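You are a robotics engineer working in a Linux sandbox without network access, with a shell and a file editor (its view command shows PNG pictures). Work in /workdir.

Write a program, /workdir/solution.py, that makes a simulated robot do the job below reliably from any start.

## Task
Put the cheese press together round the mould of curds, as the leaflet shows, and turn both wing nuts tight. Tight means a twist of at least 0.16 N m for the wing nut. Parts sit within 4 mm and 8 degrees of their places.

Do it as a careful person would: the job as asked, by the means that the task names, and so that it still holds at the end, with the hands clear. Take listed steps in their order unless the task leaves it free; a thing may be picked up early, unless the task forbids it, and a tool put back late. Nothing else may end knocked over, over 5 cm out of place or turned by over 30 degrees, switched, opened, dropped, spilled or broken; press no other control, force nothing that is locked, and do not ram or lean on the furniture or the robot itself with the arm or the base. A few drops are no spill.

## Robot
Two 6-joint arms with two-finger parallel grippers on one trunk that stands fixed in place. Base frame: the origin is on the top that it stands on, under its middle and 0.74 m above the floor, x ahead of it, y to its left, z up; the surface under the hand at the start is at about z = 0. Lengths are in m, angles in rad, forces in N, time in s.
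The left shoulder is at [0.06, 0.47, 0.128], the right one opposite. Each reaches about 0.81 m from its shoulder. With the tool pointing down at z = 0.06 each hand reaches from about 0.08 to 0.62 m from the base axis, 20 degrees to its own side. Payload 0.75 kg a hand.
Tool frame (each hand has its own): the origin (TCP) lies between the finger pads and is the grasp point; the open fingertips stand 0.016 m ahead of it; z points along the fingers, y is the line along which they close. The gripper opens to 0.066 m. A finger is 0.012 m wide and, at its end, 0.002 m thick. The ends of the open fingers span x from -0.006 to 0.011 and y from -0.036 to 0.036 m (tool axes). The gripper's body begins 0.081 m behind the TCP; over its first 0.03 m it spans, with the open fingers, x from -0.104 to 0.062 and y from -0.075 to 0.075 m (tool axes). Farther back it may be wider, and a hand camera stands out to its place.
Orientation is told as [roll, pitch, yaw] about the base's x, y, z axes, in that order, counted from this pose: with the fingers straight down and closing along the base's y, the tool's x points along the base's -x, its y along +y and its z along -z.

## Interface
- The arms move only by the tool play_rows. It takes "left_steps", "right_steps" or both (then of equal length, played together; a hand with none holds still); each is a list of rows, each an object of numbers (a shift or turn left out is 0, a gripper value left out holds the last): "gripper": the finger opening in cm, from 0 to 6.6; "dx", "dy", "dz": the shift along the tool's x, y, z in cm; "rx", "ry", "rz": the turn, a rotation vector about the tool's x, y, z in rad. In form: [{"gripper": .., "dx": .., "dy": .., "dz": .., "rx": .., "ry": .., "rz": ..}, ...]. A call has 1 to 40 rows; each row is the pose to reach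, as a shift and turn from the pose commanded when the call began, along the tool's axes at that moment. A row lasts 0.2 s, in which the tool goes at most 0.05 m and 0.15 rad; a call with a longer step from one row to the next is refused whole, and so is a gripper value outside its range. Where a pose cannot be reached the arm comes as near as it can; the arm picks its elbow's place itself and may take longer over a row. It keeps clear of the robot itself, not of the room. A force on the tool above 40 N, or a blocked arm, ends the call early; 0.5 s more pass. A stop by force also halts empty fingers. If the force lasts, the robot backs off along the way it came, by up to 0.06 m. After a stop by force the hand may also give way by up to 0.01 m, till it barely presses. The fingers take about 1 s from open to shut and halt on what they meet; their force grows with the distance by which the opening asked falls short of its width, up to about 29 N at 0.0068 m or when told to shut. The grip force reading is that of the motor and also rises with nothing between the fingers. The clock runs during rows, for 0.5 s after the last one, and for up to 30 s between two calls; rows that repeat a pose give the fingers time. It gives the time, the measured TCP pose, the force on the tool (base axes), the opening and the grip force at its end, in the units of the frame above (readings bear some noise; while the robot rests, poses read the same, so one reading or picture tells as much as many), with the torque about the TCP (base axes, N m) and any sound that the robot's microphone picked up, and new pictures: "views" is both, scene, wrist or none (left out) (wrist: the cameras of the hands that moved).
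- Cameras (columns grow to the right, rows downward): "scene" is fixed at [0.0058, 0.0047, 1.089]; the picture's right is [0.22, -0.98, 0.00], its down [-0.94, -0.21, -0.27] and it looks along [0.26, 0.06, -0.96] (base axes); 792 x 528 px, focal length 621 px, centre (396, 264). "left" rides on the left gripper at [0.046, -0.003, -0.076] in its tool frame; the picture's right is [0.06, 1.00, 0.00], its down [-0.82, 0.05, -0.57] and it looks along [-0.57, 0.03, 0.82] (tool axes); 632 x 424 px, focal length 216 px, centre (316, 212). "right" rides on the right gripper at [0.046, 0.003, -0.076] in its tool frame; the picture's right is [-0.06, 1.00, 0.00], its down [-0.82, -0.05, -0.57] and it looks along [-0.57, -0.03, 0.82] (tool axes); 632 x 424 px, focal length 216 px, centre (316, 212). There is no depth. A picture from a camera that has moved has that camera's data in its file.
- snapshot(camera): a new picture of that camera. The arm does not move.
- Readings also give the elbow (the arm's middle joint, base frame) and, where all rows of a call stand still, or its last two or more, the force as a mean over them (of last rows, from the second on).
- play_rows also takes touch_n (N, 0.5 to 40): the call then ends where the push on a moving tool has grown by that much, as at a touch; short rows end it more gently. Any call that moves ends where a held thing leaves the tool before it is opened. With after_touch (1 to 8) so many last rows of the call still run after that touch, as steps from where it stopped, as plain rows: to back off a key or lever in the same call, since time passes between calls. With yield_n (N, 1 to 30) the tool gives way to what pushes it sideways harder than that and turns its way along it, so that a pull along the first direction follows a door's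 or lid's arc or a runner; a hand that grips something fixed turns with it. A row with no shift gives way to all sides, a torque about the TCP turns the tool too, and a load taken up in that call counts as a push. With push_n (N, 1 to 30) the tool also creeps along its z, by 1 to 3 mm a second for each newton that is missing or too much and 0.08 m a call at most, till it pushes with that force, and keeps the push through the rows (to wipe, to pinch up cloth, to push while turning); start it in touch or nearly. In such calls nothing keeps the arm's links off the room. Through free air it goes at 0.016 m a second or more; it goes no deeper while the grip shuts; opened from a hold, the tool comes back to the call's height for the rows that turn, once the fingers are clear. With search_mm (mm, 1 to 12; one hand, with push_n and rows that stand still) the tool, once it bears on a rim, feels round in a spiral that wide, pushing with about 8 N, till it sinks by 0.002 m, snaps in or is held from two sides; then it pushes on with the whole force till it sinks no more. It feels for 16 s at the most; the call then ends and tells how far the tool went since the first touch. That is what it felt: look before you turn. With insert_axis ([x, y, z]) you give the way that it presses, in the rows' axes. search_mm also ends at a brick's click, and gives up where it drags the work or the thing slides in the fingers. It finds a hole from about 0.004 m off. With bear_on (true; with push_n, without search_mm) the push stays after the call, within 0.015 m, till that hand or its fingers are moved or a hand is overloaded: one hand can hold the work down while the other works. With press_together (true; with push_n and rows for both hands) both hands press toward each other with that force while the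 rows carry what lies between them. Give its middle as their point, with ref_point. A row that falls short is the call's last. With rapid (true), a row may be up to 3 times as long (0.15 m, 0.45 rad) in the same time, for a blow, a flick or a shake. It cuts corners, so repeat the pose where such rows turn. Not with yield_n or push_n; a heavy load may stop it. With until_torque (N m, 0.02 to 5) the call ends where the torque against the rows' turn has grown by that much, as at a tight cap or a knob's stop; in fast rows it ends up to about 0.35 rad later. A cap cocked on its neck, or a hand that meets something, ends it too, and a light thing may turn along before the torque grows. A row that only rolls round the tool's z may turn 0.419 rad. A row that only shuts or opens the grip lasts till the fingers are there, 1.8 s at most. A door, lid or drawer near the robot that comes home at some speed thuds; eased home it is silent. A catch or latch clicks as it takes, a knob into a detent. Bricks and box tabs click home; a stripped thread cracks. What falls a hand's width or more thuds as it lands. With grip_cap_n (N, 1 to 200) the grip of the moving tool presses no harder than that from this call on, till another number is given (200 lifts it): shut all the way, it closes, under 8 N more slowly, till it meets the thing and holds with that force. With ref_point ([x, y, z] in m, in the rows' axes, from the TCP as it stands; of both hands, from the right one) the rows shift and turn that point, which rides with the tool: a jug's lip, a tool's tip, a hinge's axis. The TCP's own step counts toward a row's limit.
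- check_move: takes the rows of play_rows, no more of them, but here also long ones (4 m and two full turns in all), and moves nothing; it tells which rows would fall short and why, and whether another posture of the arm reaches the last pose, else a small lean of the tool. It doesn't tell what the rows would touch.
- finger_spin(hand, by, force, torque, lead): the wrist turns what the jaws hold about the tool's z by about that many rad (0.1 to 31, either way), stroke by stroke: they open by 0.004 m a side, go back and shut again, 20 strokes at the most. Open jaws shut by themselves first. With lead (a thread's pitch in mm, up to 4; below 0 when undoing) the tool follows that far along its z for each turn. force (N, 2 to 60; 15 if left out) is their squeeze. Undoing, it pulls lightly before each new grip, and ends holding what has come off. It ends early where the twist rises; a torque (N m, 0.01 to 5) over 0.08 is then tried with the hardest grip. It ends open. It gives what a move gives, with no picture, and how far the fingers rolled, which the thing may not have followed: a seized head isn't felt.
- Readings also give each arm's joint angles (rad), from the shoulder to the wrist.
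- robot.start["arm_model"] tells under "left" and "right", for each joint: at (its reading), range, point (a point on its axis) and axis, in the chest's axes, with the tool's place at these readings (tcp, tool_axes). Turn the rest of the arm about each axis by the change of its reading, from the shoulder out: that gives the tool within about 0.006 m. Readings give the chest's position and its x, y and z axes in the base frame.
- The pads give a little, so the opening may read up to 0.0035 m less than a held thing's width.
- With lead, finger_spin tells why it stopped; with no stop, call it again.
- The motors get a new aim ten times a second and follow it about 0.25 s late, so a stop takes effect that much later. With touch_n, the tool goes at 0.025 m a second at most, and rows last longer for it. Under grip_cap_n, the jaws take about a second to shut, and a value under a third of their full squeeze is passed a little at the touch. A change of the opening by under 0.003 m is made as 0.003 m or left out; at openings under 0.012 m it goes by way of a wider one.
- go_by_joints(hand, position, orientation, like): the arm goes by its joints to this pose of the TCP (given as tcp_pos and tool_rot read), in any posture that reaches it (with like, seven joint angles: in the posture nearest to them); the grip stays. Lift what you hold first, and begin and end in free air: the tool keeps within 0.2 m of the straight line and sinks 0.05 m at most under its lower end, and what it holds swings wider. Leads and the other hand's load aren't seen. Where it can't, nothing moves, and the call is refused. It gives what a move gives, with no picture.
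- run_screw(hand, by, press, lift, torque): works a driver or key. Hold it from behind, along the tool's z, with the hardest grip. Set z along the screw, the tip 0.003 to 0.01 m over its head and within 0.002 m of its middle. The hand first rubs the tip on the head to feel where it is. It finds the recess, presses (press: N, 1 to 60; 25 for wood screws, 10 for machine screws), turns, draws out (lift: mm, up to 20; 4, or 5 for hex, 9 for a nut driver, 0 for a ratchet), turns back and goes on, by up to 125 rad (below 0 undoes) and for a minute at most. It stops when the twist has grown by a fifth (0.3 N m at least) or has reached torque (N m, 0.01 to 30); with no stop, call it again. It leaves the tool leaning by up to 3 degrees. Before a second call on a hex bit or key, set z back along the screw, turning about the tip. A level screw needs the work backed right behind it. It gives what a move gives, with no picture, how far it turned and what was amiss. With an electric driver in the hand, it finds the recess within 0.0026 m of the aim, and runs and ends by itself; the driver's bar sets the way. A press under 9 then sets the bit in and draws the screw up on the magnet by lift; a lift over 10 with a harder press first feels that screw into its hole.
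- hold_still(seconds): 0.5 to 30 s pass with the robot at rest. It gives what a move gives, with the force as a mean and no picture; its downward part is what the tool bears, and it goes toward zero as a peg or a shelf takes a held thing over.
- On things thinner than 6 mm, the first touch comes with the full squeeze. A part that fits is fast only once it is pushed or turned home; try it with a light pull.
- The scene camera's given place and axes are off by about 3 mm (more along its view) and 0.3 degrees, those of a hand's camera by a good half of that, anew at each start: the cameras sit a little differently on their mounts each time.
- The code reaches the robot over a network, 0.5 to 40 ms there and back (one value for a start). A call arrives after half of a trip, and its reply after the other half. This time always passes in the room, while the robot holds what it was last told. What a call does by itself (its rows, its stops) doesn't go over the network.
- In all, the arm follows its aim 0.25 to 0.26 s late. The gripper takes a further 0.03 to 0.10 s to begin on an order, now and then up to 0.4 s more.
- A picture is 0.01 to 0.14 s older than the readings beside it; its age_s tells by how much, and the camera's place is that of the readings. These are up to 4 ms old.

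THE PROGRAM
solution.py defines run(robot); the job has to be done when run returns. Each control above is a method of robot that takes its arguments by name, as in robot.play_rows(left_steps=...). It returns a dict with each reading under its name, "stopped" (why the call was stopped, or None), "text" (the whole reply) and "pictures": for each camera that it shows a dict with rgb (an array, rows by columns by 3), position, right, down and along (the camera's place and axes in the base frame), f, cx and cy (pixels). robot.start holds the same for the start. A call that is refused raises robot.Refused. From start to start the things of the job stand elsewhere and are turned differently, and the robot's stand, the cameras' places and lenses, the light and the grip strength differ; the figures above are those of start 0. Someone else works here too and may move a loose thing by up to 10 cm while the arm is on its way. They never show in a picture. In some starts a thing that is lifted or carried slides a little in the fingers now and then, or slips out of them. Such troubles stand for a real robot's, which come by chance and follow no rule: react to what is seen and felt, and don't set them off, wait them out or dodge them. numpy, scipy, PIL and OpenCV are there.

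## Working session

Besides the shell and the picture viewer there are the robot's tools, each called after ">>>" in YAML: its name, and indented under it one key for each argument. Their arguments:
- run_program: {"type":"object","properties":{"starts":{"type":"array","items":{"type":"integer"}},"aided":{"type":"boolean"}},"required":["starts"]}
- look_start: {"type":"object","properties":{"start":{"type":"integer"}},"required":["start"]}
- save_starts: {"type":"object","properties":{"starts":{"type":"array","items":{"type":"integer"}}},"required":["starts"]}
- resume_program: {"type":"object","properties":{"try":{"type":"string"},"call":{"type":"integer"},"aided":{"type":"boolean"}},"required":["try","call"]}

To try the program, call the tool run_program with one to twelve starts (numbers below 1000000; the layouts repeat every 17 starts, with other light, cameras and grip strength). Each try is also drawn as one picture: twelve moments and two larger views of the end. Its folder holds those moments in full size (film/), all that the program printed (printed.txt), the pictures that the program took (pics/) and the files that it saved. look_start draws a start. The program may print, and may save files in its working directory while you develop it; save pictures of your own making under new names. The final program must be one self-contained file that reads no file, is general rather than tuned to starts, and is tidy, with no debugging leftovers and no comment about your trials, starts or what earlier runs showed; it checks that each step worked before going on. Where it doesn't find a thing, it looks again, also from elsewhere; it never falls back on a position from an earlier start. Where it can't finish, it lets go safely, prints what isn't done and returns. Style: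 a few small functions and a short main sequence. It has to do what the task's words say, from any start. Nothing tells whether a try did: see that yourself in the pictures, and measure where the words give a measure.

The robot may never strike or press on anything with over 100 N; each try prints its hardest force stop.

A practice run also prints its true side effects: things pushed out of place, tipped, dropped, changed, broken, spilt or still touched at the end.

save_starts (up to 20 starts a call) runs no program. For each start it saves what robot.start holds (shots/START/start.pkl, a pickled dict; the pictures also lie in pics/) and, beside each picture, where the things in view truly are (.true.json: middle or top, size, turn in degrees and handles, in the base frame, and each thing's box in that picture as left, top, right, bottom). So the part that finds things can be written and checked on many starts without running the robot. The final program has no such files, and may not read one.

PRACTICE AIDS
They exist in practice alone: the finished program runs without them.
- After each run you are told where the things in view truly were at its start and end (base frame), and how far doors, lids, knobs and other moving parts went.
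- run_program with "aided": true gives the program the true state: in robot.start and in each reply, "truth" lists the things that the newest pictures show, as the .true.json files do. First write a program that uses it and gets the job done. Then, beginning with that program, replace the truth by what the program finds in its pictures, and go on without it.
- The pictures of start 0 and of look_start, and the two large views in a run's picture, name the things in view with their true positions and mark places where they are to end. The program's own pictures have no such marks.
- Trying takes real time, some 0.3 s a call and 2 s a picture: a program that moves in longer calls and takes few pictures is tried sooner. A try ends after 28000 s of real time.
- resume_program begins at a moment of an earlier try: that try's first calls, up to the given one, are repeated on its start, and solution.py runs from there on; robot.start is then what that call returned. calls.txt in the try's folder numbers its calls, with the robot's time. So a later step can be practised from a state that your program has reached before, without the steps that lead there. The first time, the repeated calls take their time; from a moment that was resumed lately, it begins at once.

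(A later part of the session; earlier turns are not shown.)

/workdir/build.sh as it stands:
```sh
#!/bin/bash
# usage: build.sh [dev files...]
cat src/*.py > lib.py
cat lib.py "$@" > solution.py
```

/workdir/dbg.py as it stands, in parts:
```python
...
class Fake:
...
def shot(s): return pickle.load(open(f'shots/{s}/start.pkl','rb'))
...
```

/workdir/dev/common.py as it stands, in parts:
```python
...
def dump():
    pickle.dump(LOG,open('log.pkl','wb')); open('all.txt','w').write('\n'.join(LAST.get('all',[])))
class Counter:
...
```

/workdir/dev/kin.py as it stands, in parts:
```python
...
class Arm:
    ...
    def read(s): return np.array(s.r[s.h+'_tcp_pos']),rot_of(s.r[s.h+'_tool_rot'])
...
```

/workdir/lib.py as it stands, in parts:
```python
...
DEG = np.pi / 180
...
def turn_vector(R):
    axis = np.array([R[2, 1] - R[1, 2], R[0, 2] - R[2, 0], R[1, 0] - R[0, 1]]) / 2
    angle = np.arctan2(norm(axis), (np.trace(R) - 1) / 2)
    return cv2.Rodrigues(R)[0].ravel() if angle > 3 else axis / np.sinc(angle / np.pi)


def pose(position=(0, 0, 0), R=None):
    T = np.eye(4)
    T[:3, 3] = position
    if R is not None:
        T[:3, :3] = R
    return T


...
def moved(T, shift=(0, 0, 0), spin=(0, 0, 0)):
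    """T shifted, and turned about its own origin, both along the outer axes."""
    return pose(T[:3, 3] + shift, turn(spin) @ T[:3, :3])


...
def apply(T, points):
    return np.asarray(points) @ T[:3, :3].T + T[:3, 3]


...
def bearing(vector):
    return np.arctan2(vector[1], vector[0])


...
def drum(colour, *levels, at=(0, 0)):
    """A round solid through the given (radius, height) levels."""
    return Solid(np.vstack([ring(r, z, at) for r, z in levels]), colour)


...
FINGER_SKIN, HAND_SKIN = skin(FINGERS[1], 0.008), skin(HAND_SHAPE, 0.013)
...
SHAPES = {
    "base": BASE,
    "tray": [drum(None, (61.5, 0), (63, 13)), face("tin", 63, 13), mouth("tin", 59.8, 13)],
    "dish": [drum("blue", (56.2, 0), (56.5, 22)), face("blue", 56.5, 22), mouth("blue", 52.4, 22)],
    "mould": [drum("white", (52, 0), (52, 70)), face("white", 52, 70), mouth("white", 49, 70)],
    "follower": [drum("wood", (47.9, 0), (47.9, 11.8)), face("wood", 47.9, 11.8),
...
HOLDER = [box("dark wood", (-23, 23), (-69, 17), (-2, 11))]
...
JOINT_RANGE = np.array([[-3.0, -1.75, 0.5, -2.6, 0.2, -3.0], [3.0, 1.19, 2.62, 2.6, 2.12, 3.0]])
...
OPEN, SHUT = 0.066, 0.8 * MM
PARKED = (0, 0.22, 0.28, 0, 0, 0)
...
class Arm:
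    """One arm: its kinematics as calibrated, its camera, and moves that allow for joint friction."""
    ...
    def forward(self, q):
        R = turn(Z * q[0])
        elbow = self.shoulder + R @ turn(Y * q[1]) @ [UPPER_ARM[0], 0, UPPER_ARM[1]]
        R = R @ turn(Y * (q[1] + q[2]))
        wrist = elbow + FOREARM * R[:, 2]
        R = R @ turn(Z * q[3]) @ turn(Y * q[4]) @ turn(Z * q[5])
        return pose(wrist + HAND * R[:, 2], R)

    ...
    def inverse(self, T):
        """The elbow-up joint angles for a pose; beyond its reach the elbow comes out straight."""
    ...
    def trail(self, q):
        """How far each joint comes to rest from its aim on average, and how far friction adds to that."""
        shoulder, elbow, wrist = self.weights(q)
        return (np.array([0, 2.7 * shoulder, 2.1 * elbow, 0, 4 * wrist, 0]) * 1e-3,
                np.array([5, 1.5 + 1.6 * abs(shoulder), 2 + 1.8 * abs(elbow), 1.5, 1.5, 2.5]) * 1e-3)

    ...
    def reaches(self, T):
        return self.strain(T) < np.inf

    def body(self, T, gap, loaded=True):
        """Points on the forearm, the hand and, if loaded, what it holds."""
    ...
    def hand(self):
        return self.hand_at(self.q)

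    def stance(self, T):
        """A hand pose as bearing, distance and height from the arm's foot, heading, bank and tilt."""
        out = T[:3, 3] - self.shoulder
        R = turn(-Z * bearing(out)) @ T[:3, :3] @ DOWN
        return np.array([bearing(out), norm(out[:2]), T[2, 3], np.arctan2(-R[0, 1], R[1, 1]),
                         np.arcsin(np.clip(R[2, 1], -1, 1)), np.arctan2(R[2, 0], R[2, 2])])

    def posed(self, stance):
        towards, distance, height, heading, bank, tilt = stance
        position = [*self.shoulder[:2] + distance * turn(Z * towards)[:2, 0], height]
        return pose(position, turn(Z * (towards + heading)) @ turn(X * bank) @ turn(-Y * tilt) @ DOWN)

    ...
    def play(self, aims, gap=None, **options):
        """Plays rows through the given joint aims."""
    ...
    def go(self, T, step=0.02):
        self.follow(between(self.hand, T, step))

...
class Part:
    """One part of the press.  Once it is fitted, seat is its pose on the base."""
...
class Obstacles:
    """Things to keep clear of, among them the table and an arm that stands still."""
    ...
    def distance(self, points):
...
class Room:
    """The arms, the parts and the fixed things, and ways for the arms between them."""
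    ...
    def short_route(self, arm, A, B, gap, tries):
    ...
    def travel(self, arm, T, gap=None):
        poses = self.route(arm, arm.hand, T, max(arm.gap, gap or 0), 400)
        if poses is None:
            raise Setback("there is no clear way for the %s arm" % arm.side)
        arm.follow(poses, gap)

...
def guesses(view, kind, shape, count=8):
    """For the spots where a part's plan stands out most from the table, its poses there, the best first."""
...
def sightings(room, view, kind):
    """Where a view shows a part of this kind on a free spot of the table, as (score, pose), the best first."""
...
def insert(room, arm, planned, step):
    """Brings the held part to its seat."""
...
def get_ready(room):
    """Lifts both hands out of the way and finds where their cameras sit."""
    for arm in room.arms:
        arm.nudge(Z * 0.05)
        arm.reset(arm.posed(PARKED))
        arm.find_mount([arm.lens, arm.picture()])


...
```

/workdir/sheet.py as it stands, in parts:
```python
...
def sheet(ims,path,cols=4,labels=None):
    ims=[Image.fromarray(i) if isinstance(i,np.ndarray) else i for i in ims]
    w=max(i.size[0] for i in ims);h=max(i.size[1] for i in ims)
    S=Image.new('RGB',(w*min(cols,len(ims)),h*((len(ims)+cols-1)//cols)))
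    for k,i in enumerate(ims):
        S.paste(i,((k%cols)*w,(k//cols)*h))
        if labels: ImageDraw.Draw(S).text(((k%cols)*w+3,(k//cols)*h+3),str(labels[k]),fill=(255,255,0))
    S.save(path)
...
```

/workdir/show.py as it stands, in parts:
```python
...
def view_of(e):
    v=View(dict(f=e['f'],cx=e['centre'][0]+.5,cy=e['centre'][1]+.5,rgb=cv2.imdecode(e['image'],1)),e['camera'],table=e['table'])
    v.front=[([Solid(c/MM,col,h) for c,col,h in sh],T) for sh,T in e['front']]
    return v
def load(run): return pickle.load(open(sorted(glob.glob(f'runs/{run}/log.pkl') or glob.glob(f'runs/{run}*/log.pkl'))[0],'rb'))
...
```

```bash
cd /workdir && grep -n "collar" runs/038_start7/all.txt | head -24 | cut -c1-130; echo; sed -n '/^## tray/,/believed/p' runs/038_start10/all.txt | grep -v "sink\|settle" | head -24 | cut -c1-130
```

```text
12:.[0] scene collar [150. 159.] lean 0 score 0.86 off 1
13:.[0] scene collar [ 217. -309.] lean 0 score 0.45 off 1
28:.[0] scene collar [145. 159.] lean 0 score 0.86 off 4
29:.[0] scene collar [ 210. -310.] lean 0 score 0.54 off 6
49:.[18] near collar [144. 160.] lean 0 score 0.77 off 5
50:.[19] pick collar: moved [ 0.14 -0.2  -0.9  -0.07  0.11  2.36] sup 1.00/1.00 n 72
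51:.[20] near collar [ 209. -310.] lean 0 score 0.80 off 7
52:.[21] pick collar: moved [-0.05 -0.04  1.26 -0.07 -0.1   0.94] sup 0.97/0.95 n 80
549:.[97] near collar [145. 161.] lean 0 score 0.70 off 4
550:.[98] pick collar: moved [-0.01 -0.01  0.45  0.01 -0.    1.45] sup 1.00/1.00 n 74
551:.[99] near collar [ 211. -309.] lean 0 score 0.81 off 5
552:.[100] near collar [ 209. -310.] lean 0 score 0.78 off 7
553:.[101] pick collar: moved [ 0.1  -0.05  0.99 -0.07  0.04  3.62] sup 0.98/0.96 n 92
554:## collar left cost 2.5 pick [90.  0. 22.] put [-5.  0. 22.] 
555:.[102] pick collar: moved [-0.08 -1.17  0.59  0.26 -0.85 -0.88] sup 0.96/0.91 n 108
556:.[103] pick collar: moved [-0.1  -0.11  0.91  0.78 -0.6  -5.8 ] sup 0.96/0.90 n 114
569:.[104] in hand collar: moved [-0.65 -0.31  0.92 -0.6  -1.91  3.57] sup 0.85/0.81 n 100
596:== collar call 785 cpu 178
598:.[107] near collar [ 211. -310.] lean 0 score 0.85 off 5
599:.[108] near collar [ 209. -310.] lean 0 score 0.90 off 7
600:SETBACK call 829 log 109: no collar can be found
603:.[109] scene collar [ 210. -310.] lean 0 score 0.51 off 6
604:[109] near collar [ 210. -309.] lean 0 score 0.30 off 6
605:.[110] near collar [ 209. -310.] lean 0 score 0.73 off 7

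## tray left cost 2.1 pick [ 8. -4.  0.] put [43. -4.  0.] 
[30] pick tray: moved [-0.   -1.34 -2.33 -0.23 -0.53 -0.32] sup 0.61/0.25 n 322
SETBACK call 135 log 31: the tray does not lie as it did
== setback call 135 cpu 68
.   press in scene [ 0.37  0.02  0.65 -0.09 -0.18  0.  ] 0.94/0.88
[31] near tray [437. 246.] lean 0 score 0.30 off 7
[32] near tray [438. 246.] lean 0 score 0.47 off 7
SETBACK call 184 log 33: no tray can be found
== setback call 184 cpu 74
.   press in scene [ 0.47  0.02  0.36 -0.12 -0.21  0.  ] 0.93/0.86
[33] scene tray [437. 247.] lean 0 score 0.22 off 8
[33] near tray [437. 246.] lean 0 score 0.36 off 7
[34] near tray [437. 246.] lean 0 score 0.38 off 7
.[35] near tray [437. 246.] lean 0 score 0.56 off 7
.[36] pick tray: moved [ 0.01  0.03  0.78  0.07  0.16 -0.1 ] sup 0.83/0.77 n 425
## tray left cost 2.3 pick [-36.  -4.  12.] put [44. -4. 12.] 
[37] pick tray: moved [ 1.34 -0.73 -1.57 -0.58 -0.73  0.73] sup 0.71/0.49 n 280
.[38] pick tray: moved [-0.57  0.29 -1.55 -0.54 -0.71  0.69] sup 0.76/0.57 n 257
.at grasp [ 0.44  0.46 -0.06  0.1   0.12  0.3 ]
.gap 0.0017 0.003
.gap 0.0017 0.003
.[39] in hand tray: moved [-0.75  0.99 -0.4   1.48 -0.51 -0.26] sup 0.72/0.58 n 145
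.   press in view left 0 [ 0.6   0.52 -0.02 -0.47 -0.96 -0.07] 0.75/0.34/46 3
.   lookout 30 now 3.5 [1.26 1.3  1.33 1.34]
```

```bash
cd /workdir && python - <<'E'
exec(open('lib.py').read())
import pickle
np.set_printoptions(precision=3,suppress=True,linewidth=200)
for run,calls in (('037_start2',(1008,1036)),('038_start8',(733,1021,1103)),('038_start10',(929,))):
  for c in calls:
    s=pickle.load(open('runs/%s/state_%d.pkl'%(run,c),'rb'))
    for d in s['arms']:
        a=Arm.__new__(Arm); vars(a).update(d)
        if a.hand[2,3]<.13:
            T=a.forward(a.q); P=apply(T,HAND_SKIN); r=norm((P-a.shoulder)[:,:2],axis=1); i=r.argmin(); r2=norm(P[:,:2],axis=1); j=r2.argmin()
            print(c,a.side,'q',a.q.round(2),'tcp',T[:3,3],'nearest foot r %.3f z %.3f'%(r[i],P[i,2]),HAND_SKIN[i],'post',P[j],HAND_SKIN[j])
E
ls runs/038_start7/pics | head -5; ls runs/038_start7/pics | wc -l; awk '$1>=786 && $1<=829' runs/038_start7/calls.txt | grep -c snapshot; awk '$1<=785' runs/038_start7/calls.txt | grep -c snapshot;  awk '$1<=135' runs/038_start10/calls.txt | grep -c snapshot; cat sheet.py | head -20
```

```text
1008 right q [ 1.07 -0.15  2.68 -0.83  1.07 -0.74] tcp [ 0.242 -0.407  0.041] nearest foot r 0.096 z 0.081 [-0.038  0.077 -0.085] post [ 0.148 -0.243  0.177] [-0.038 -0.046 -0.225]
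1036 right q [ 1.19 -0.18  2.7  -0.9   1.24  2.44] tcp [ 0.243 -0.409  0.069] nearest foot r 0.089 z 0.105 [ 0.036 -0.077 -0.098] post [ 0.127 -0.243  0.18 ] [ 0.03   0.046 -0.225]
733 right q [ 1.53  0.2   2.02  0.05  0.54 -0.27] tcp [ 0.074 -0.04   0.042] nearest foot r 0.312 z 0.237 [ 0.03   0.046 -0.225] post [0.029 0.003 0.208] [-0.108  0.026 -0.138]
1021 right q [-0.23 -0.05  2.51  0.35  1.31  0.34] tcp [ 0.199 -0.435  0.044] nearest foot r 0.104 z 0.125 [ 0.036 -0.077 -0.075] post [ 0.205 -0.424  0.139] [ 0.062  0.013 -0.072]
1103 right q [ 0.61  0.42  1.61 -0.05  1.07 -0.39] tcp [ 0.437 -0.219  0.046] nearest foot r 0.387 z 0.142 [ 0.062  0.013 -0.098] post [ 0.347 -0.208  0.139] [ 0.036  0.077 -0.098]
929 right q [ 1.01 -0.3   2.42 -0.31  1.47  2.56] tcp [ 0.187 -0.382  0.102] nearest foot r 0.099 z 0.188 [-0.038 -0.077 -0.075] post [ 0.129 -0.247  0.281] [ 0.03  -0.046 -0.225]
000_left.json
000_left.png
000_right.json
000_right.png
000_scene.json
536
19
159
60
from PIL import Image, ImageDraw
import numpy as np
def sheet(ims,path,cols=4,labels=None):
    ims=[Image.fromarray(i) if isinstance(i,np.ndarray) else i for i in ims]
    w=max(i.size[0] for i in ims);h=max(i.size[1] for i in ims)
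    S=Image.new('RGB',(w*min(cols,len(ims)),h*((len(ims)+cols-1)//cols)))
    for k,i in enumerate(ims):
        S.paste(i,((k%cols)*w,(k//cols)*h))
        if labels: ImageDraw.Draw(S).text(((k%cols)*w+3,(k//cols)*h+3),str(labels[k]),fill=(255,255,0))
    S.save(path)
def crop(rgb,box,z):
    im=Image.fromarray(rgb).crop(box); return im.resize((int(im.size[0]*z),int(im.size[1]*z)),Image.BICUBIC)
```

```bash
cd /workdir && cat > dev/e14.py <<'E'
def run(robot):
    robot=Counter(robot); room=LAST['room']=Room(robot); get_ready(room)
    JOINT_RANGE[1,2]=3.0
    arm=room.arms[1]; R=np.random.default_rng(1); out=[]
    near=[Obstacles([room.fixed[2]],table=False),Obstacles([room.fixed[0]],table=False)]
    def row(T):
        step=inv(arm.forward(arm.aim))@T
        return dict(zip(("dx","dy","dz","rx","ry","rz"),np.r_[step[:3,3]*100,turn_vector(step[:3,:3])].tolist()))
    while len(out)<700:
        k=len(out)%2
        p=(np.array([.06,-.47,0]),np.zeros(3))[k]+R.uniform([-.05,-.22,.03],[.26,.26,.2])
        st=arm.stance(pose(p)); st[3:]=R.uniform([-2.8,-.3,-.8],[2.8,.3,.9]); T=arm.posed(st)
        if not arm.reaches(T): continue
        d=near[k].distance(arm.body(T,OPEN))
        if not(0.001<d<.0399 or (k==0 and d>0 and R.random()<.3 and st[1]<.26)): continue
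        way=room.short_route(arm,arm.posed(PARKED),T,OPEN,20)
        if not way: continue
        way=way[::-1][::max(1,len(way)//12)][::-1]
        try: r=robot.check_move(right_steps=[row(P) for P in way])
        except robot.Refused as e: r=dict(text='REFUSED '+str(e))
        out.append((k,T,d,len(way),r['text']))
    pickle.dump(out,open('chk.pkl','wb'))
    st=arm.stance(pose([.171,-.377,.04])); st[3:]=np.radians([-133,0,32]); T=arm.posed(st)
    def show(tag): print(tag,(arm.q-arm.aim-arm.trail(arm.q)[0])*1e3,robot.last['stopped'],'|',robot.last['text'][:330].replace('\n',' / '))
    room.travel(arm,moved(T,Z*.1)); show('high')
    arm.go(T); show('low'); print([k for k in robot.last if not k.startswith(('left','right'))])
    arm.play([arm.aim]); show('still')
    arm.go(moved(arm.hand,[.1,0,.1])); show('away')
E
./build.sh dev/common.py dev/e14.py
```

```text
(no output)
```

>>> run_program:
  starts: [10]
  aided: true

```text
start 10: the program ran to its end; ended at 73 s after 710 calls; force stops 0; side effects: none; picture: runs/039_start10/film.png
truly, at the start (base frame, m): cheese press base middle [0.392, 0.048, 0.1], turned -4.0 degrees; drip tray middle [0.438, 0.239, 0.007], turned 7.0 degrees; draining dish middle [0.244, 0.268, 0.011], turned -84.0 degrees; curd mould middle [0.34, -0.224, 0.035], turned 151.0 degrees; wooden follower middle [0.491, -0.192, 0.015], turned -114.0 degrees; pusher block middle [0.469, -0.383, 0.017], turned -162.0 degrees; pressure bar middle [0.195, 0.027, 0.01], turned -86.0 degrees; pressure gauge middle [0.405, 0.375, 0.036], turned -90.0 degrees; press spring middle [0.277, 0.368, 0.015], turned 50.0 degrees; brass collar middle [0.471, 0.432, 0.004], turned 80.0 degrees; press spring middle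 [0.385, -0.119, 0.015], turned 14.0 degrees; brass collar middle [0.171, -0.377, 0.004], turned 8.0 degrees; wing nut middle [0.086, 0.246, 0.008], turned -106.0 degrees; wing nut middle [0.092, -0.225, 0.008], turned -100.0 degrees; leaflet middle [0.67, 0.046, 0.133], turned -90.0 degrees
truly, at the end (base frame, m): cheese press base middle [0.392, 0.048, 0.1], turned -4.0 degrees; drip tray middle [0.438, 0.239, 0.007], turned 7.0 degrees; draining dish middle [0.244, 0.268, 0.011], turned -84.0 degrees; curd mould middle [0.34, -0.224, 0.035], turned 151.0 degrees; wooden follower middle [0.491, -0.192, 0.015], turned -114.0 degrees; pusher block middle [0.469, -0.383, 0.017], turned -162.0 degrees; pressure bar middle [0.195, 0.027, 0.01], turned -86.0 degrees; pressure gauge middle [0.405, 0.375, 0.036], turned -90.0 degrees; press spring middle [0.277, 0.368, 0.015], turned 50.0 degrees; brass collar middle [0.471, 0.432, 0.004], turned 80.0 degrees; press spring middle [0.385, -0.119, 0.015], turned 14.0 degrees; brass collar middle [0.171, -0.377, 0.004], turned 8.0 degrees; wing nut middle [0.086, 0.246, 0.008], turned -106.0 degrees; wing nut middle [0.092, -0.225, 0.008], turned -100.0 degrees
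high [-9.76  8.74 -8.35 -3.9  -4.17 -6.1 ] None | clock: 68.9 / left_tcp_pos: [0.2815, 0.4688, 0.2765] / left_tool_rot: [0.001, 0.014, 0.0] / left_ft_force: [5.7, -2.4, 3.5] / left_torque: [0.0, -0.02, 0.08] / left_finger_gap: 0.066 / left_gripper_force: 0.1 / left_joint angles: [0.005, -0.431, 0.0, 1.833, 0.0, 1.754, 0.003] / left_elbow: [-0.0111, 0.4699, 0.4251] / right_tcp_pos: [0.172, -0.377
low [  -8.17 -157.73 -103.19   14.89  244.09  -69.91] None | clock: 70.1 / left_tcp_pos: [0.2815, 0.4689, 0.2765] / left_tool_rot: [0.001, 0.014, 0.0] / left_ft_force: [5.4, -1.7, 3.8] / left_torque: [0.04, -0.05, 0.09] / left_finger_gap: 0.066 / left_gripper_force: 0.0 / left_joint angles: [0.005, -0.431, 0.0, 1.833, 0.0, 1.754, 0.003] / left_elbow: [-0.0111, 0.4699, 0.4251] / right_tcp_pos: [0.172, -0.37
['stopped', 'text', 'clock', 'chest position', 'chest axes', 'truth', 'pictures']
still [  -8.11 -157.53 -103.16   14.97  243.83  -69.89] None | clock: 70.8 / left_tcp_pos: [0.2815, 0.4689, 0.2765] / left_tool_rot: [0.001, 0.014, 0.0] / left_ft_force: [5.4, -1.8, 4.6] / left_mean force: [5.58, -0.94, 4.32] / left_torque: [0.02, -0.07, 0.1] / left_finger_gap: 0.066 / left_gripper_force: 0.1 / left_joint angles: [0.005, -0.431, 0.0, 1.833, 0.0, 1.754, 0.003] / left_elbow: [-0.0111, 0.4699, 
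away [  -2.12  -31.44 -155.94  -17.98  167.23  -81.34] None | clock: 73.1 / left_tcp_pos: [0.2815, 0.4689, 0.2765] / left_tool_rot: [0.001, 0.014, 0.0] / left_ft_force: [6.4, -1.0, 4.1] / left_torque: [0.05, -0.01, 0.1] / left_finger_gap: 0.066 / left_gripper_force: 0.0 / left_joint angles: [0.005, -0.431, 0.0, 1.833, 0.0, 1.754, 0.003] / left_elbow: [-0.0111, 0.4699, 0.4251] / right_tcp_pos: [0.2734, -0.37
```

```bash
cd /workdir && cat > t24.py <<'E'
from dbg import *
import re,collections
O=pickle.load(open('runs/039_start10/chk.pkl','rb'))
c=collections.Counter(re.sub(r'[-\d.]+','#',o[4])[:420] for o in O)
for t,n in c.most_common(7): print(n,repr(t))
print(len(c))
E
python t24.py
```

```text
566 'every row is in reach'
33 'right hand would fall short: row #, #, #, # (row #: joint # at its end (# is at the shoulder); short by # m and # rad; another posture of the arm reaches the last pose)'
31 'right hand would fall short: row #, # (row #: joint # at its end (# is at the shoulder); short by # m and # rad; another posture of the arm reaches the last pose)'
28 'right hand would fall short: row #, #, # (row #: joint # at its end (# is at the shoulder); short by # m and # rad; another posture of the arm reaches the last pose)'
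7 'right hand would fall short: row # (row #: joint # at its end (# is at the shoulder); short by # m and # rad; another posture of the arm reaches the last pose)'
6 "right hand would fall short: row # (row #: the arm would meet the robot's body; short by # m and # rad; no clear posture reaches the last pose from here; it does with the tool turned by [#, #, #] rad about the base axes)"
5 'right hand would fall short: row #, #, #, #, # (row #: joint # at its end (# is at the shoulder); short by # m and # rad; another posture of the arm reaches the last pose)'
20
```

```bash
cd /workdir && cat > t24.py <<'E'
from dbg import *
import re,collections
O=pickle.load(open('runs/039_start10/chk.pkl','rb'))
room=Room(Fake(shot(10))); arm=room.arms[1]
why=lambda t:(re.findall(r'\(row \d+: ([^;(]*)',t) or ['ok'])[0]
print(collections.Counter((o[0],why(o[4])) for o in O))
Q=np.array([arm.inverse(o[1]) for o in O]); W=np.array([why(o[4]) for o in O])
for w in set(W): print(w,'min',Q[W==w].min(0),'max',Q[W==w].max(0))
for o,q,w in list(zip(O,Q,W)):
    if w.startswith('joint') and np.random.rand()<.12: print(q,o[3],o[4][29:135])
for o,q,w in list(zip(O,Q,W)):
    if not w.startswith(('joint','ok')):
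        P=arm.body(o[1],OPEN); obs=Obstacles([room.fixed[(2,0)[o[0]]]],table=False); i=np.argmin([obs.distance(p[None]) for p in P])
        print(o[0],'d %.3f'%o[2],P[i],apply(inv(o[1]),P[i]),o[3],re.sub(r'the arm would meet','',o[4][29:125]))
E
python t24.py
```

```text
Counter({(0, 'ok'): 295, (1, 'ok'): 271, (1, 'joint 6 at its end '): 76, (0, 'joint 6 at its end '): 36, (0, "the arm would meet the robot's body"): 19, (1, 'the arm is stretched'): 2, (1, "the arm would meet the robot's body"): 1})
ok min [-2.47 -1.14  0.55 -1.84  0.21 -2.92] max [2.5  1.02 2.85 2.06 2.01 2.92]
the arm is stretched min [ 1.39  0.65  0.57 -0.81  1.2  -1.99] max [ 1.52  0.98  1.2   0.85  1.69 -1.46]
the arm would meet the robot's body min [-1.35 -0.65  1.75 -0.38  0.67 -2.8 ] max [1.92 0.3  2.86 0.92 1.55 2.69]
joint 6 at its end  min [-2.45 -0.93  0.54 -1.    0.35 -2.94] max [2.43 0.89 2.74 0.8  2.04 2.73]
[ 1.6  -0.49  2.68 -0.08  0.76 -1.61] 17 row 16, 17 (row 16: joint 6 at its end (1 is at the shoulder); short by 0.007 m and 1.344 rad; another pos
[ 1.42  0.32  1.32 -0.19  1.35 -2.68] 14 row 11, 12, 13, 14 (row 11: joint 6 at its end (1 is at the shoulder); short by 0.009 m and 1.03 rad; anot
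[ 1.41  0.45  1.12 -0.02  1.53 -2.65] 13 row 10, 11, 12, 13 (row 10: joint 6 at its end (1 is at the shoulder); short by 0.011 m and 1.1 rad; anoth
[-1.58 -0.33  2.49 -0.12  1.21  2.73] 15 row 12, 13, 14, 15 (row 12: joint 6 at its end (1 is at the shoulder); short by 0.006 m and 1.03 rad; anot
[ 1.34 -0.43  2.35  0.04  1.35 -2.72] 14 row 11, 12, 13, 14 (row 11: joint 6 at its end (1 is at the shoulder); short by 0.005 m and 1.03 rad; anot
[ 1.4   0.54  1.2   0.26  1.38 -2.71] 14 row 11, 12, 13, 14 (row 11: joint 6 at its end (1 is at the shoulder); short by 0.011 m and 1.03 rad; anot
[ 0.76 -0.35  2.49  0.25  1.1  -2.65] 17 row 16, 17 (row 16: joint 6 at its end (1 is at the shoulder); short by 0.004 m and 0.698 rad; another pos
[ 1.82 -0.12  2.2  -0.52  0.76 -1.43] 14 row 13, 14 (row 13: joint 6 at its end (1 is at the shoulder); short by 0.011 m and 1.274 rad; another pos
[ 1.39  0.81  1.    0.34  1.37 -2.52] 14 row 12, 13, 14 (row 12: joint 6 at its end (1 is at the shoulder); short by 0.012 m and 1.012 rad; another
[ 1.54  0.17  1.86 -0.24  0.92 -1.79] 12 row 11, 12 (row 11: joint 6 at its end (1 is at the shoulder); short by 0.013 m and 1.309 rad; another pos
[ 1.85  0.09  1.8  -0.04  1.62 -0.98] 14 row 10, 11, 12 (row 10: joint 6 at its end (1 is at the shoulder); short by 0.017 m and 1.92 rad; another 
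0 d 0.007 [ 0.11 -0.39  0.09] [-0.02 -0.08 -0.1 ] 14 row 14 (row 14:  the robot's body; short by 0.009 m and 0.017 rad; no clear po
0 d 0.011 [ 0.14 -0.41  0.1 ] [-0.02 -0.05 -0.03] 17 row 17 (row 17:  the robot's body; short by 0.01 m and 0.052 rad; no clear pos
0 d 0.003 [ 0.08 -0.56  0.05] [-0.    0.03  0.02] 13 row 13 (row 13:  the robot's body; short by 0.014 m and 0.0 rad; no clear post
0 d 0.011 [ 0.14 -0.45  0.15] [ 0.03 -0.08 -0.05] 19 row 17, 18, 19 (row 17:  the robot's body; short by 0.005 m and 0.017 rad; no 
1 d 0.022 [0.03 0.05 0.26] [-0.11  0.03 -0.1 ] 14 row 13, 14 (row 13: the arm is stretched; short by 0.035 m and 2.88 rad; another posture of the 
0 d 0.001 [ 0.08 -0.4   0.13] [ 0.06  0.01 -0.08] 21 row 19, 20, 21 (row 19:  the robot's body; short by 0.015 m and 0.087 rad; no 
0 d 0.005 [ 0.13 -0.53  0.09] [ 0.06  0.01 -0.08] 14 row 13, 14 (row 13:  the robot's body; short by 0.01 m and 0.035 rad; no clear
1 d 0.020 [0.04 0.02 0.24] [-0.04  0.02 -0.23] 13 row 13 (row 13: the arm is stretched; short by 0.036 m and 4.957 rad; another posture of the arm
1 d 0.003 [-0.01 -0.03  0.16] [ 0.04 -0.08 -0.1 ] 13 row 13 (row 13:  the robot's body; short by 0.025 m and 5.079 rad; another pos
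0 d 0.021 [ 0.17 -0.48  0.11] [-0.01 -0.05 -0.01] 17 row 17 (row 17:  the robot's body; short by 0.007 m and 0.0 rad; no clear post
0 d 0.001 [ 0.12 -0.43  0.15] [ 0.06  0.01 -0.07] 12 row 10, 11, 12 (row 10:  the robot's body; short by 0.007 m and 0.017 rad; no 
0 d 0.002 [ 0.17 -0.48  0.03] [0.01 0.03 0.02] 17 row 16, 17 (row 16:  the robot's body; short by 0.011 m and 0.035 rad; no clea
0 d 0.003 [ 0.06 -0.4   0.14] [-0.01 -0.07 -0.05] 14 row 14 (row 14:  the robot's body; short by 0.012 m and 0.017 rad; no clear po
0 d 0.002 [ 0.13 -0.46  0.19] [-0.04  0.08 -0.08] 12 row 12 (row 12:  the robot's body; short by 0.015 m and 0.0 rad; no clear post
0 d 0.007 [ 0.06 -0.58  0.04] [ 0.01 -0.03  0.02] 20 row 18, 19, 20 (row 18:  the robot's body; short by 0.004 m and 0.017 rad; no 
0 d 0.004 [ 0.12 -0.54  0.09] [-0.03  0.08 -0.06] 18 row 18 (row 18:  the robot's body; short by 0.013 m and 0.0 rad; no clear post
0 d 0.004 [ 0.14 -0.5   0.08] [ 0.02 -0.05 -0.01] 14 row 12, 13, 14 (row 12:  the robot's body; short by 0.02 m and 0.087 rad; no c
0 d 0.010 [ 0.15 -0.5   0.05] [0.01 0.03 0.02] 17 row 14, 15, 16, 17 (row 14:  the robot's body; short by 0.01 m and 0.035 rad; 
0 d 0.008 [ 0.13 -0.41  0.1 ] [ 0.03  0.07 -0.05] 12 row 12 (row 12:  the robot's body; short by 0.006 m and 0.035 rad; no clear po
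0 d 0.005 [ 0.13 -0.48  0.12] [ 0.03 -0.07 -0.05] 14 row 13, 14 (row 13:  the robot's body; short by 0.014 m and 0.052 rad; no clea
0 d 0.004 [ 0.15 -0.46  0.09] [ 0.02 -0.05 -0.01] 20 row 17, 18, 19, 20 (row 17:  the robot's body; short by 0.003 m and 0.017 rad;
0 d 0.007 [ 0.12 -0.54  0.1 ] [ 0.01  0.04 -0.  ] 23 row 21, 22, 23 (row 21:  the robot's body; short by 0.007 m and 0.017 rad; no 
```

```bash
cd /workdir && cat > t24.py <<'E'
from dbg import *
import re,collections
O=pickle.load(open('runs/039_start10/chk.pkl','rb'))
room=Room(Fake(shot(10))); arm=room.arms[1]
why=lambda t:(re.findall(r'\(row \d+: ([^;(]*)',t) or ['ok'])[0]
S=[(arm.body(o[1],OPEN)-[*arm.shoulder[:2],0],why(o[4])!='ok') for o in O if o[0]==0 and not why(o[4]).startswith('joint')]
bad=np.array([b for _,b in S])
for name,levels in dict(old=((112, 30), (85, 90), (68, 200)),a=((115,60),(108,120),(88,200)),b=((118,120),(95,200)),c=((112,120),(90,200)),d=((112,30),(105,120),(90,200))).items():
    obs=Obstacles([([drum(None,(r,0),(r,z)) for r,z in levels],np.eye(4))],table=False)
    d=np.array([obs.distance(P) for P,_ in S])*1e3
    print(name,'bad',np.sort(d[bad])[::-1].round(),'ok<0',(d[~bad]<0).sum(),'<5',(d[~bad]<5).sum(),len(d))
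P=[(o[2],why(o[4])) for o in O if o[0]==1]; print(np.sort([d for d,w in P if w=='ok'])[:40]*1e3)
E
python t24.py; python - <<'E'
import sys; sys.path.insert(0,'/workdir')
from sheet import *
import glob
def pics(run,a,b):
    calls=[l.split() for l in open('/workdir/runs/%s/calls.txt'%run)]
    fs=sorted(glob.glob('/workdir/runs/%s/pics/*.png'%run))[3:]
    sn=[int(c[0]) for c in calls if c[-1]=='snapshot']
    return [(n,f) for n,f in zip(sn,fs) if a<=n<=b]
P=pics('038_start7',786,829); print([(n,f[-13:]) for n,f in P])
Q=pics('038_start10',136,184); print([(n,f[-13:]) for n,f in Q])
A=P[1:3]+P[-3:-1]+Q[1:3]+Q[-3:-1]
sheet([Image.open(f).resize((474,318)) for n,f in A],'/workdir/v/s.png',4,[n for n,f in A])
E
```

```text
old bad [21. 11. 11. 10.  8.  7.  7.  7.  5.  5.  4.  4.  4.  3.  3.  2.  2.  1.  1.] ok<0 0 <5 15 314
a bad [ -2. -10. -13. -13. -14. -14. -15. -16. -16. -17. -17. -19. -19. -20. -20. -20. -20. -20. -21.] ok<0 71 <5 99 314
b bad [-11. -19. -22. -22. -23. -23. -24. -25. -25. -25. -26. -26. -26. -28. -28. -29. -29. -29. -30.] ok<0 106 <5 129 314
c bad [ -6. -13. -17. -17. -17. -18. -19. -19. -20. -20. -21. -21. -22. -22. -24. -24. -24. -24. -24.] ok<0 81 <5 110 314
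d bad [  1. -10. -10. -11. -12. -12. -13. -13. -15. -17. -17. -17. -17. -17. -19. -19. -20. -21. -21.] ok<0 69 <5 103 314
[1.2  1.22 1.34 1.61 1.74 1.76 1.82 1.87 1.98 2.01 2.04 2.11 2.2  2.34 2.39 2.39 2.71 2.74 3.01 3.26 3.57 3.64 4.12 4.15 4.16 4.21 4.48 4.55 4.67 4.68 4.77 4.84 4.84 5.34 5.35 5.52 5.92 5.97 5.98
 6.07]
[(789, '423_right.png'), (791, '/427_left.png'), (793, '/431_left.png'), (794, '451_right.png'), (796, '/452_left.png'), (798, '458_scene.png'), (800, '460_right.png'), (803, '463_right.png'), (805, '465_right.png'), (808, '482_right.png'), (810, '484_right.png'), (812, '/487_left.png'), (815, '/492_left.png'), (817, '531_right.png'), (820, '/534_left.png'), (822, '539_scene.png'), (825, '/541_left.png'), (827, '/544_left.png'), (829, '/546_left.png')]
[(142, '121_scene.png'), (144, '123_right.png'), (146, '125_right.png'), (147, '1128_left.png'), (149, '1130_left.png'), (151, '1133_left.png'), (154, '1135_left.png'), (156, '/113_left.png'), (159, '1156_left.png'), (161, '/115_left.png'), (164, '1161_left.png'), (166, '164_right.png'), (168, '170_right.png'), (171, '119_right.png'), (175, '200_scene.png'), (178, '1202_left.png'), (180, '1205_left.png'), (182, '1207_left.png'), (184, '121_right.png')]
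```

View /workdir/v/s.png

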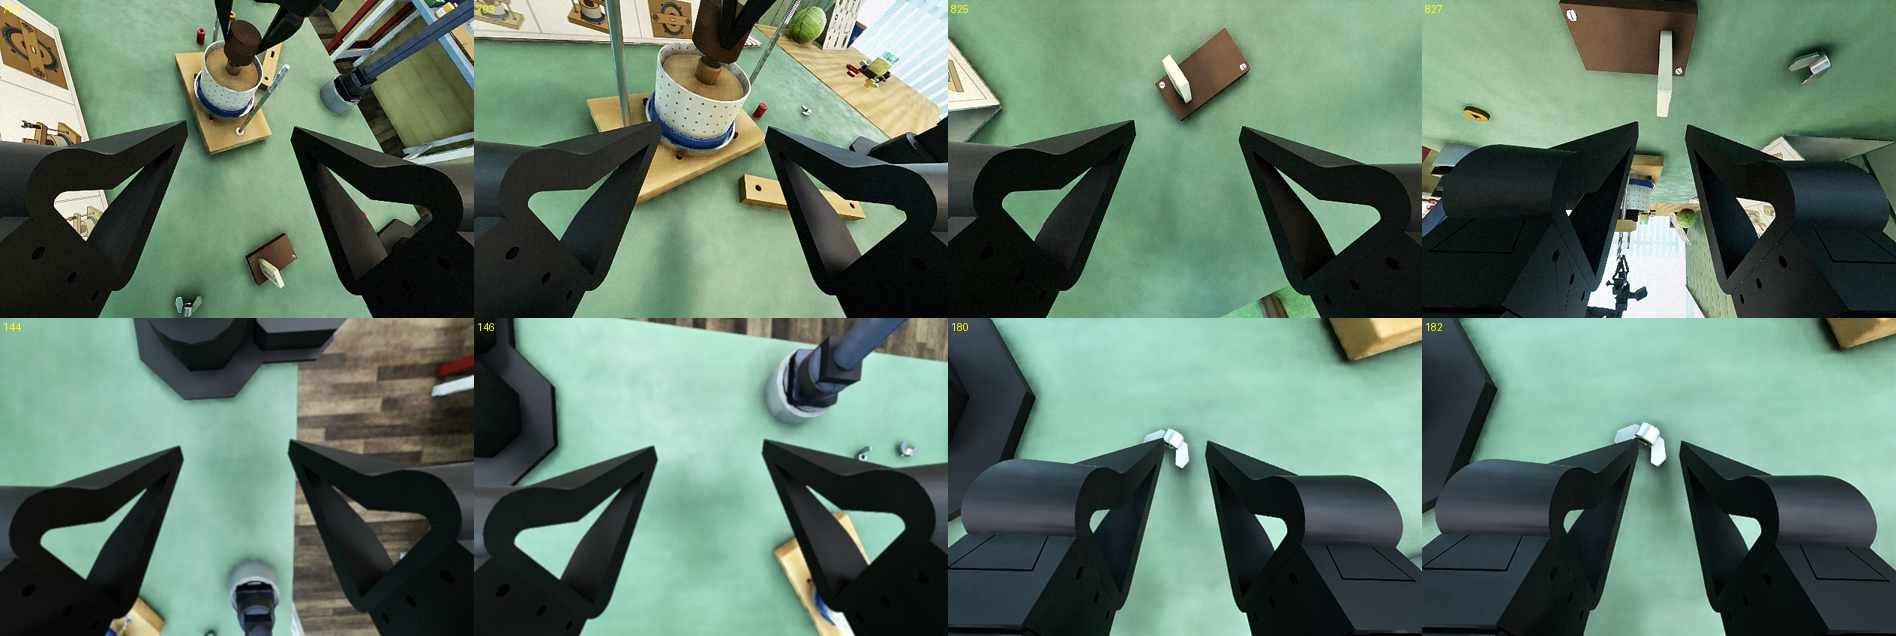

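```bash
cd /workdir && cat > pics.py <<'E'
from sheet import *
import glob,sys
A=[]
for a in sys.argv[1:]:
    if '_' in a: run=a
    else: A+=[(a,f) for f in glob.glob('runs/%s/pics/%03d_*.png'%(run,int(a)))]
sheet([Image.open(f).resize((474,318)) for n,f in A],'v/s.png',4,[n for n,f in A])
E
ls runs/038_start7/pics | awk -F_ '$1>=786 && $1<=829' | grep png | tr '\n' ' '; ls runs/038_start10/pics | awk -F_ '$1>=136 && $1<=184' | grep png | tr '\n' ' '; python pics.py 038_start7 791 808 038_start10 144 178 
```

```text
788_left.png 790_left.png 808_left.png 811_left.png 814_right.png 819_right.png 138_right.png 141_left.png 145_right.png 147_right.png 150_left.png 155_left.png 159_right.png 161_scene.png 163_left.png 166_left.png 174_scene.png 176_left.png 178_scene.png 179_scene.png 181_right.png 183_right.png 
```

View /workdir/v/s.png

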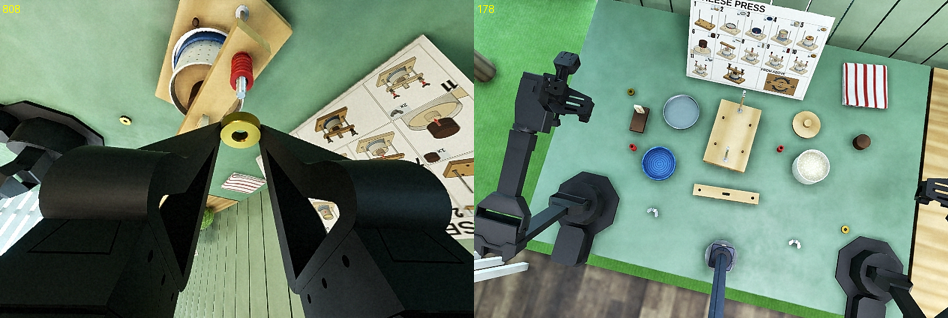

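```bash
cd /workdir && cat > pics.py <<'E'
from sheet import *
import glob,sys,os
def files(run):
    fs=sorted(glob.glob('runs/%s/pics/*.png'%run),key=lambda f:int(os.path.basename(f).split('_')[0]))[3:]
    sn=[int(l.split()[0]) for l in open('runs/%s/calls.txt'%run) if 'snapshot' in l]
    return dict(zip(sn,fs))
if __name__=='__main__':
    A=[]
    for a in sys.argv[1:]:
        if '_' in a: F=files(a)
        elif '-' in a: lo,hi=map(int,a.split('-')); print([(n,f.split('_')[-1][0]) for n,f in F.items() if lo<=n<=hi])
        else: A.append((a,F[int(a)]))
    sheet([Image.open(f).resize((474,318)) for n,f in A],'v/s.png',4,[n for n,f in A])
E
python pics.py 038_start7 786-829 791 810 038_start10 136-184 144 164; python show.py 038_start10 3 82z90 83z90 84z120; cp v/s.png v/s2.png; python pics.py 038_start7 791 810 038_start10 144 164
```

```text
[(789, 's'), (791, 'r'), (793, 's'), (794, 's'), (796, 'r'), (798, 'r'), (800, 'r'), (803, 'l'), (805, 'l'), (808, 'r'), (810, 'r'), (812, 'r'), (815, 'l'), (817, 'l'), (820, 'r'), (822, 'r'), (825, 'l'), (827, 'l'), (829, 's')]
[(142, 's'), (144, 'l'), (146, 's'), (147, 's'), (149, 'r'), (151, 'r'), (154, 'l'), (156, 'l'), (159, 'r'), (161, 'r'), (164, 'l'), (166, 'l'), (168, 'l'), (171, 'r'), (175, 'r'), (178, 'l'), (180, 'l'), (182, 'l'), (184, 's')]
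```

View /workdir/v/s.png

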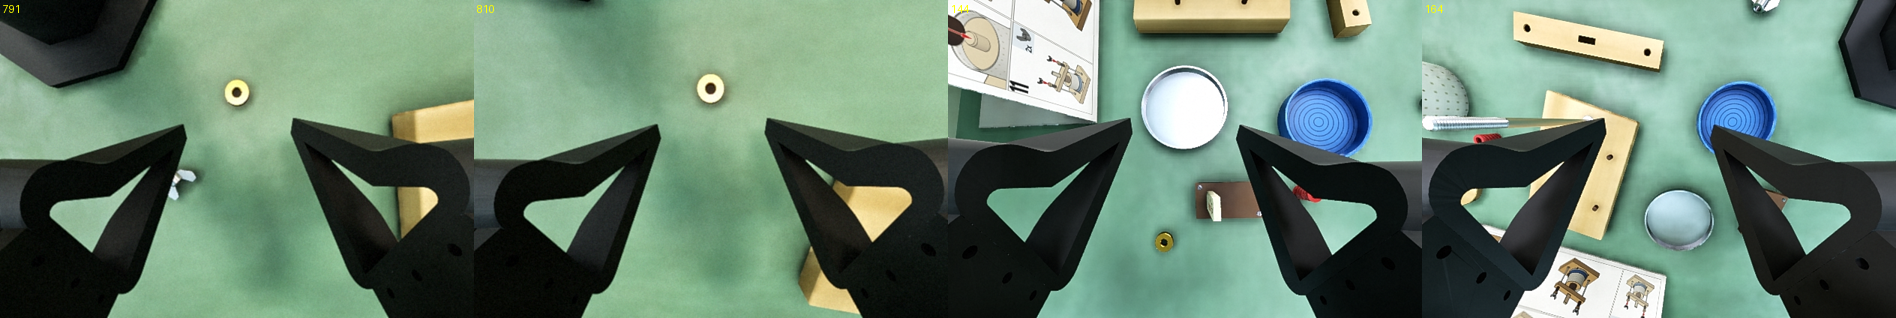

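View /workdir/v/s2.png

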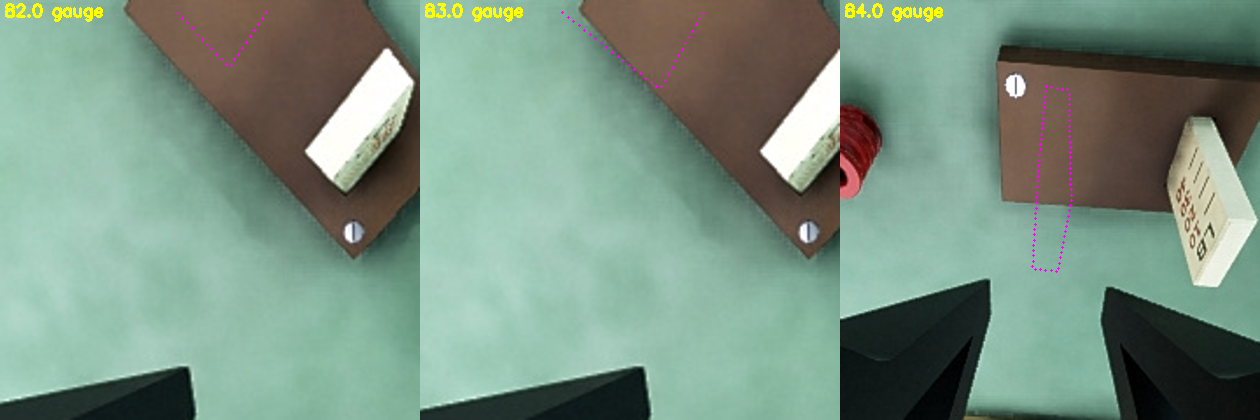

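```bash
cd /workdir && cat > t25.py <<'E'
from show import *
L=load('038_start10'); e=L[82]; v=view_of(e['views'][0])
room=Room(Fake(shot(10))); room.parts=[Part(k,T) for k,T in e['others']]
for s,T in sightings(room,v,'gauge')[:6]: print('%.2f'%s,T[:2,3]*1e3,bearing(T[:,0])/DEG)
print([round(bearing(T[:,0])/DEG) for T in guesses(v,'gauge',SHAPES['gauge']+HOLDER)[0][:8]])
E
python t25.py; sed -n '/^## mould/,/^== mould/p' runs/038_start17/all.txt | grep -v "settle\|lookout\|press in" | awk '/peck/{n++} n<2 || !/sink/' | cut -c1-150 | tail -42
```

```text
0.36 [353.52 378.92] 90.90710989459052
0.29 [405.49 379.77] -89.01915101857786
0.29 [403.04 379.78] -89.0719592411238
0.02 [ 600.96 -144.77] -179.14723288912847
0.02 [583.41 210.67] 56.92573068466654
0.02 [586.25 -96.31] 9.719229444252994
[96, -84, -96, 84, 108, -72, -60, 120]
## mould right cost 2.9 pick [84.  0. 32.] put [-10.   0.  32.] 
.[59] pick mould: moved [-0.16 -0.1   0.54  0.13  0.09 -0.07] sup 0.71/0.64 n 313
.[60] pick mould: moved [-0.15 -0.22  0.52  0.11  0.16 -0.5 ] sup 0.67/0.54 n 343
.   sink [  1.55   1.03 -12.61] pressed 1.8 [-0.2  0.2  3. ]
.   sink [ 0.68  1.13 -9.33] pressed 1.8 [ 1.3 -0.4  5. ]
.   sink [ 0.1   0.18 -5.73] pressed 1.8 [-2.5 -1.1  2.3]
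.   sink [-0.36  0.22 -2.79] pressed 1.8 [ 0.2 -0.7  3.6]
.   sink [0.26 0.02 0.37] pressed 1.8 [ 1.2 -0.7  4.1]
.at grasp [ 0.26  0.02  0.37 -0.06 -0.09  0.19]
.gap 0.0032 0.003
.gap 0.0032 0.003
[61] in hand mould: moved [-1.88 -5.6  -4.78  1.    2.68  4.91] sup 0.36/0.13 n 287
.[62] 2 views bas 0.92/0.88/845 tra 0.84/0.76/301 dis 0.83/0.80/174 mou 0.87/0.85/663 moved [ 3.5  -2.11 -2.09 -2.68 -3.57  0.53]
   believed [  4.7  -0.   61.6  -3.8   2.3 -60. ] true [  3.    1.1  57.  135.  -39. ]
.   sink [ 0.39  0.43 -4.73] pressed 0.9 [ 2.3  4.  -5. ]
.   sink [0.49 0.7  2.03] pressed 0.9 [ 1.5  0.3 -0.4]
.   sink [ 0.8  -0.6  -8.78] pressed 1.8 [10.8 13.9 -4.5]
.   sink [ 0.83 -0.33 -7.41] pressed 3.6 [11.2 14.4 -3.5]
.   sink [-0.09 -0.97 -6.31] pressed 1.8 [-3.5 -4.8  3.5]
.   sink [-0.86 -1.42 -6.28] pressed 3.6 [ 1.4 -1.   5.4]
   peck [0. 0.] left 5.3
.   sink [ 0.23 -1.45 -6.66] pressed 1.8 [ 8.9 11.   1.2]
.   sink [-0.29 -2.   -6.72] pressed 1.8 [1.4 5.2 5.8]
.   sink [ 0.03 -1.28 -6.57] pressed 3.6 [-6.7 -8.8  0. ]
.   sink [-0.77 -1.75 -6.4 ] pressed 5.4 [0.4 2.4 4.9]
   peck [1.8 0. ] left 5.4
   peck [0.9  1.56] left 5.0
   peck [-0.9   1.56] left 5.2
   peck [-1.8  0. ] left 5.6
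   peck [-0.9  -1.56] left 5.4
   peck [ 0.9  -1.56] left 5.7
[63] in hand mould: moved [ 1.92 -1.15  2.66 -0.52 -0.34  0.69] sup 0.27/0.25 n 280
.[64] 2 views bas 0.95/0.94/740 tra 0.87/0.83/312 dis 0.78/0.70/138 mou 0.92/0.88/595 moved [ 2.37 -2.47 -6.47 -2.   -1.03 -0.94]
   believed [  1.7  -2.   56.3  -0.9   2.4 -59.8] true [  1.  -1.  52. 128. -39.]
   peck [0. 0.] left 1.4
.gap 0.0035 0.003
.[65] 2 views bas 0.93/0.91/836 tra 0.90/0.86/344 dis 0.83/0.78/163 mou 0.86/0.83/670 moved [ 1.41  1.82  0.91  0.01 -0.19  0.1 ]
   believed [  1.3   1.9  38.9  -0.2  -0.  -60. ] true [  1.9   2.1  38.  108.  -39. ]
== mould call 502 cpu 154
```

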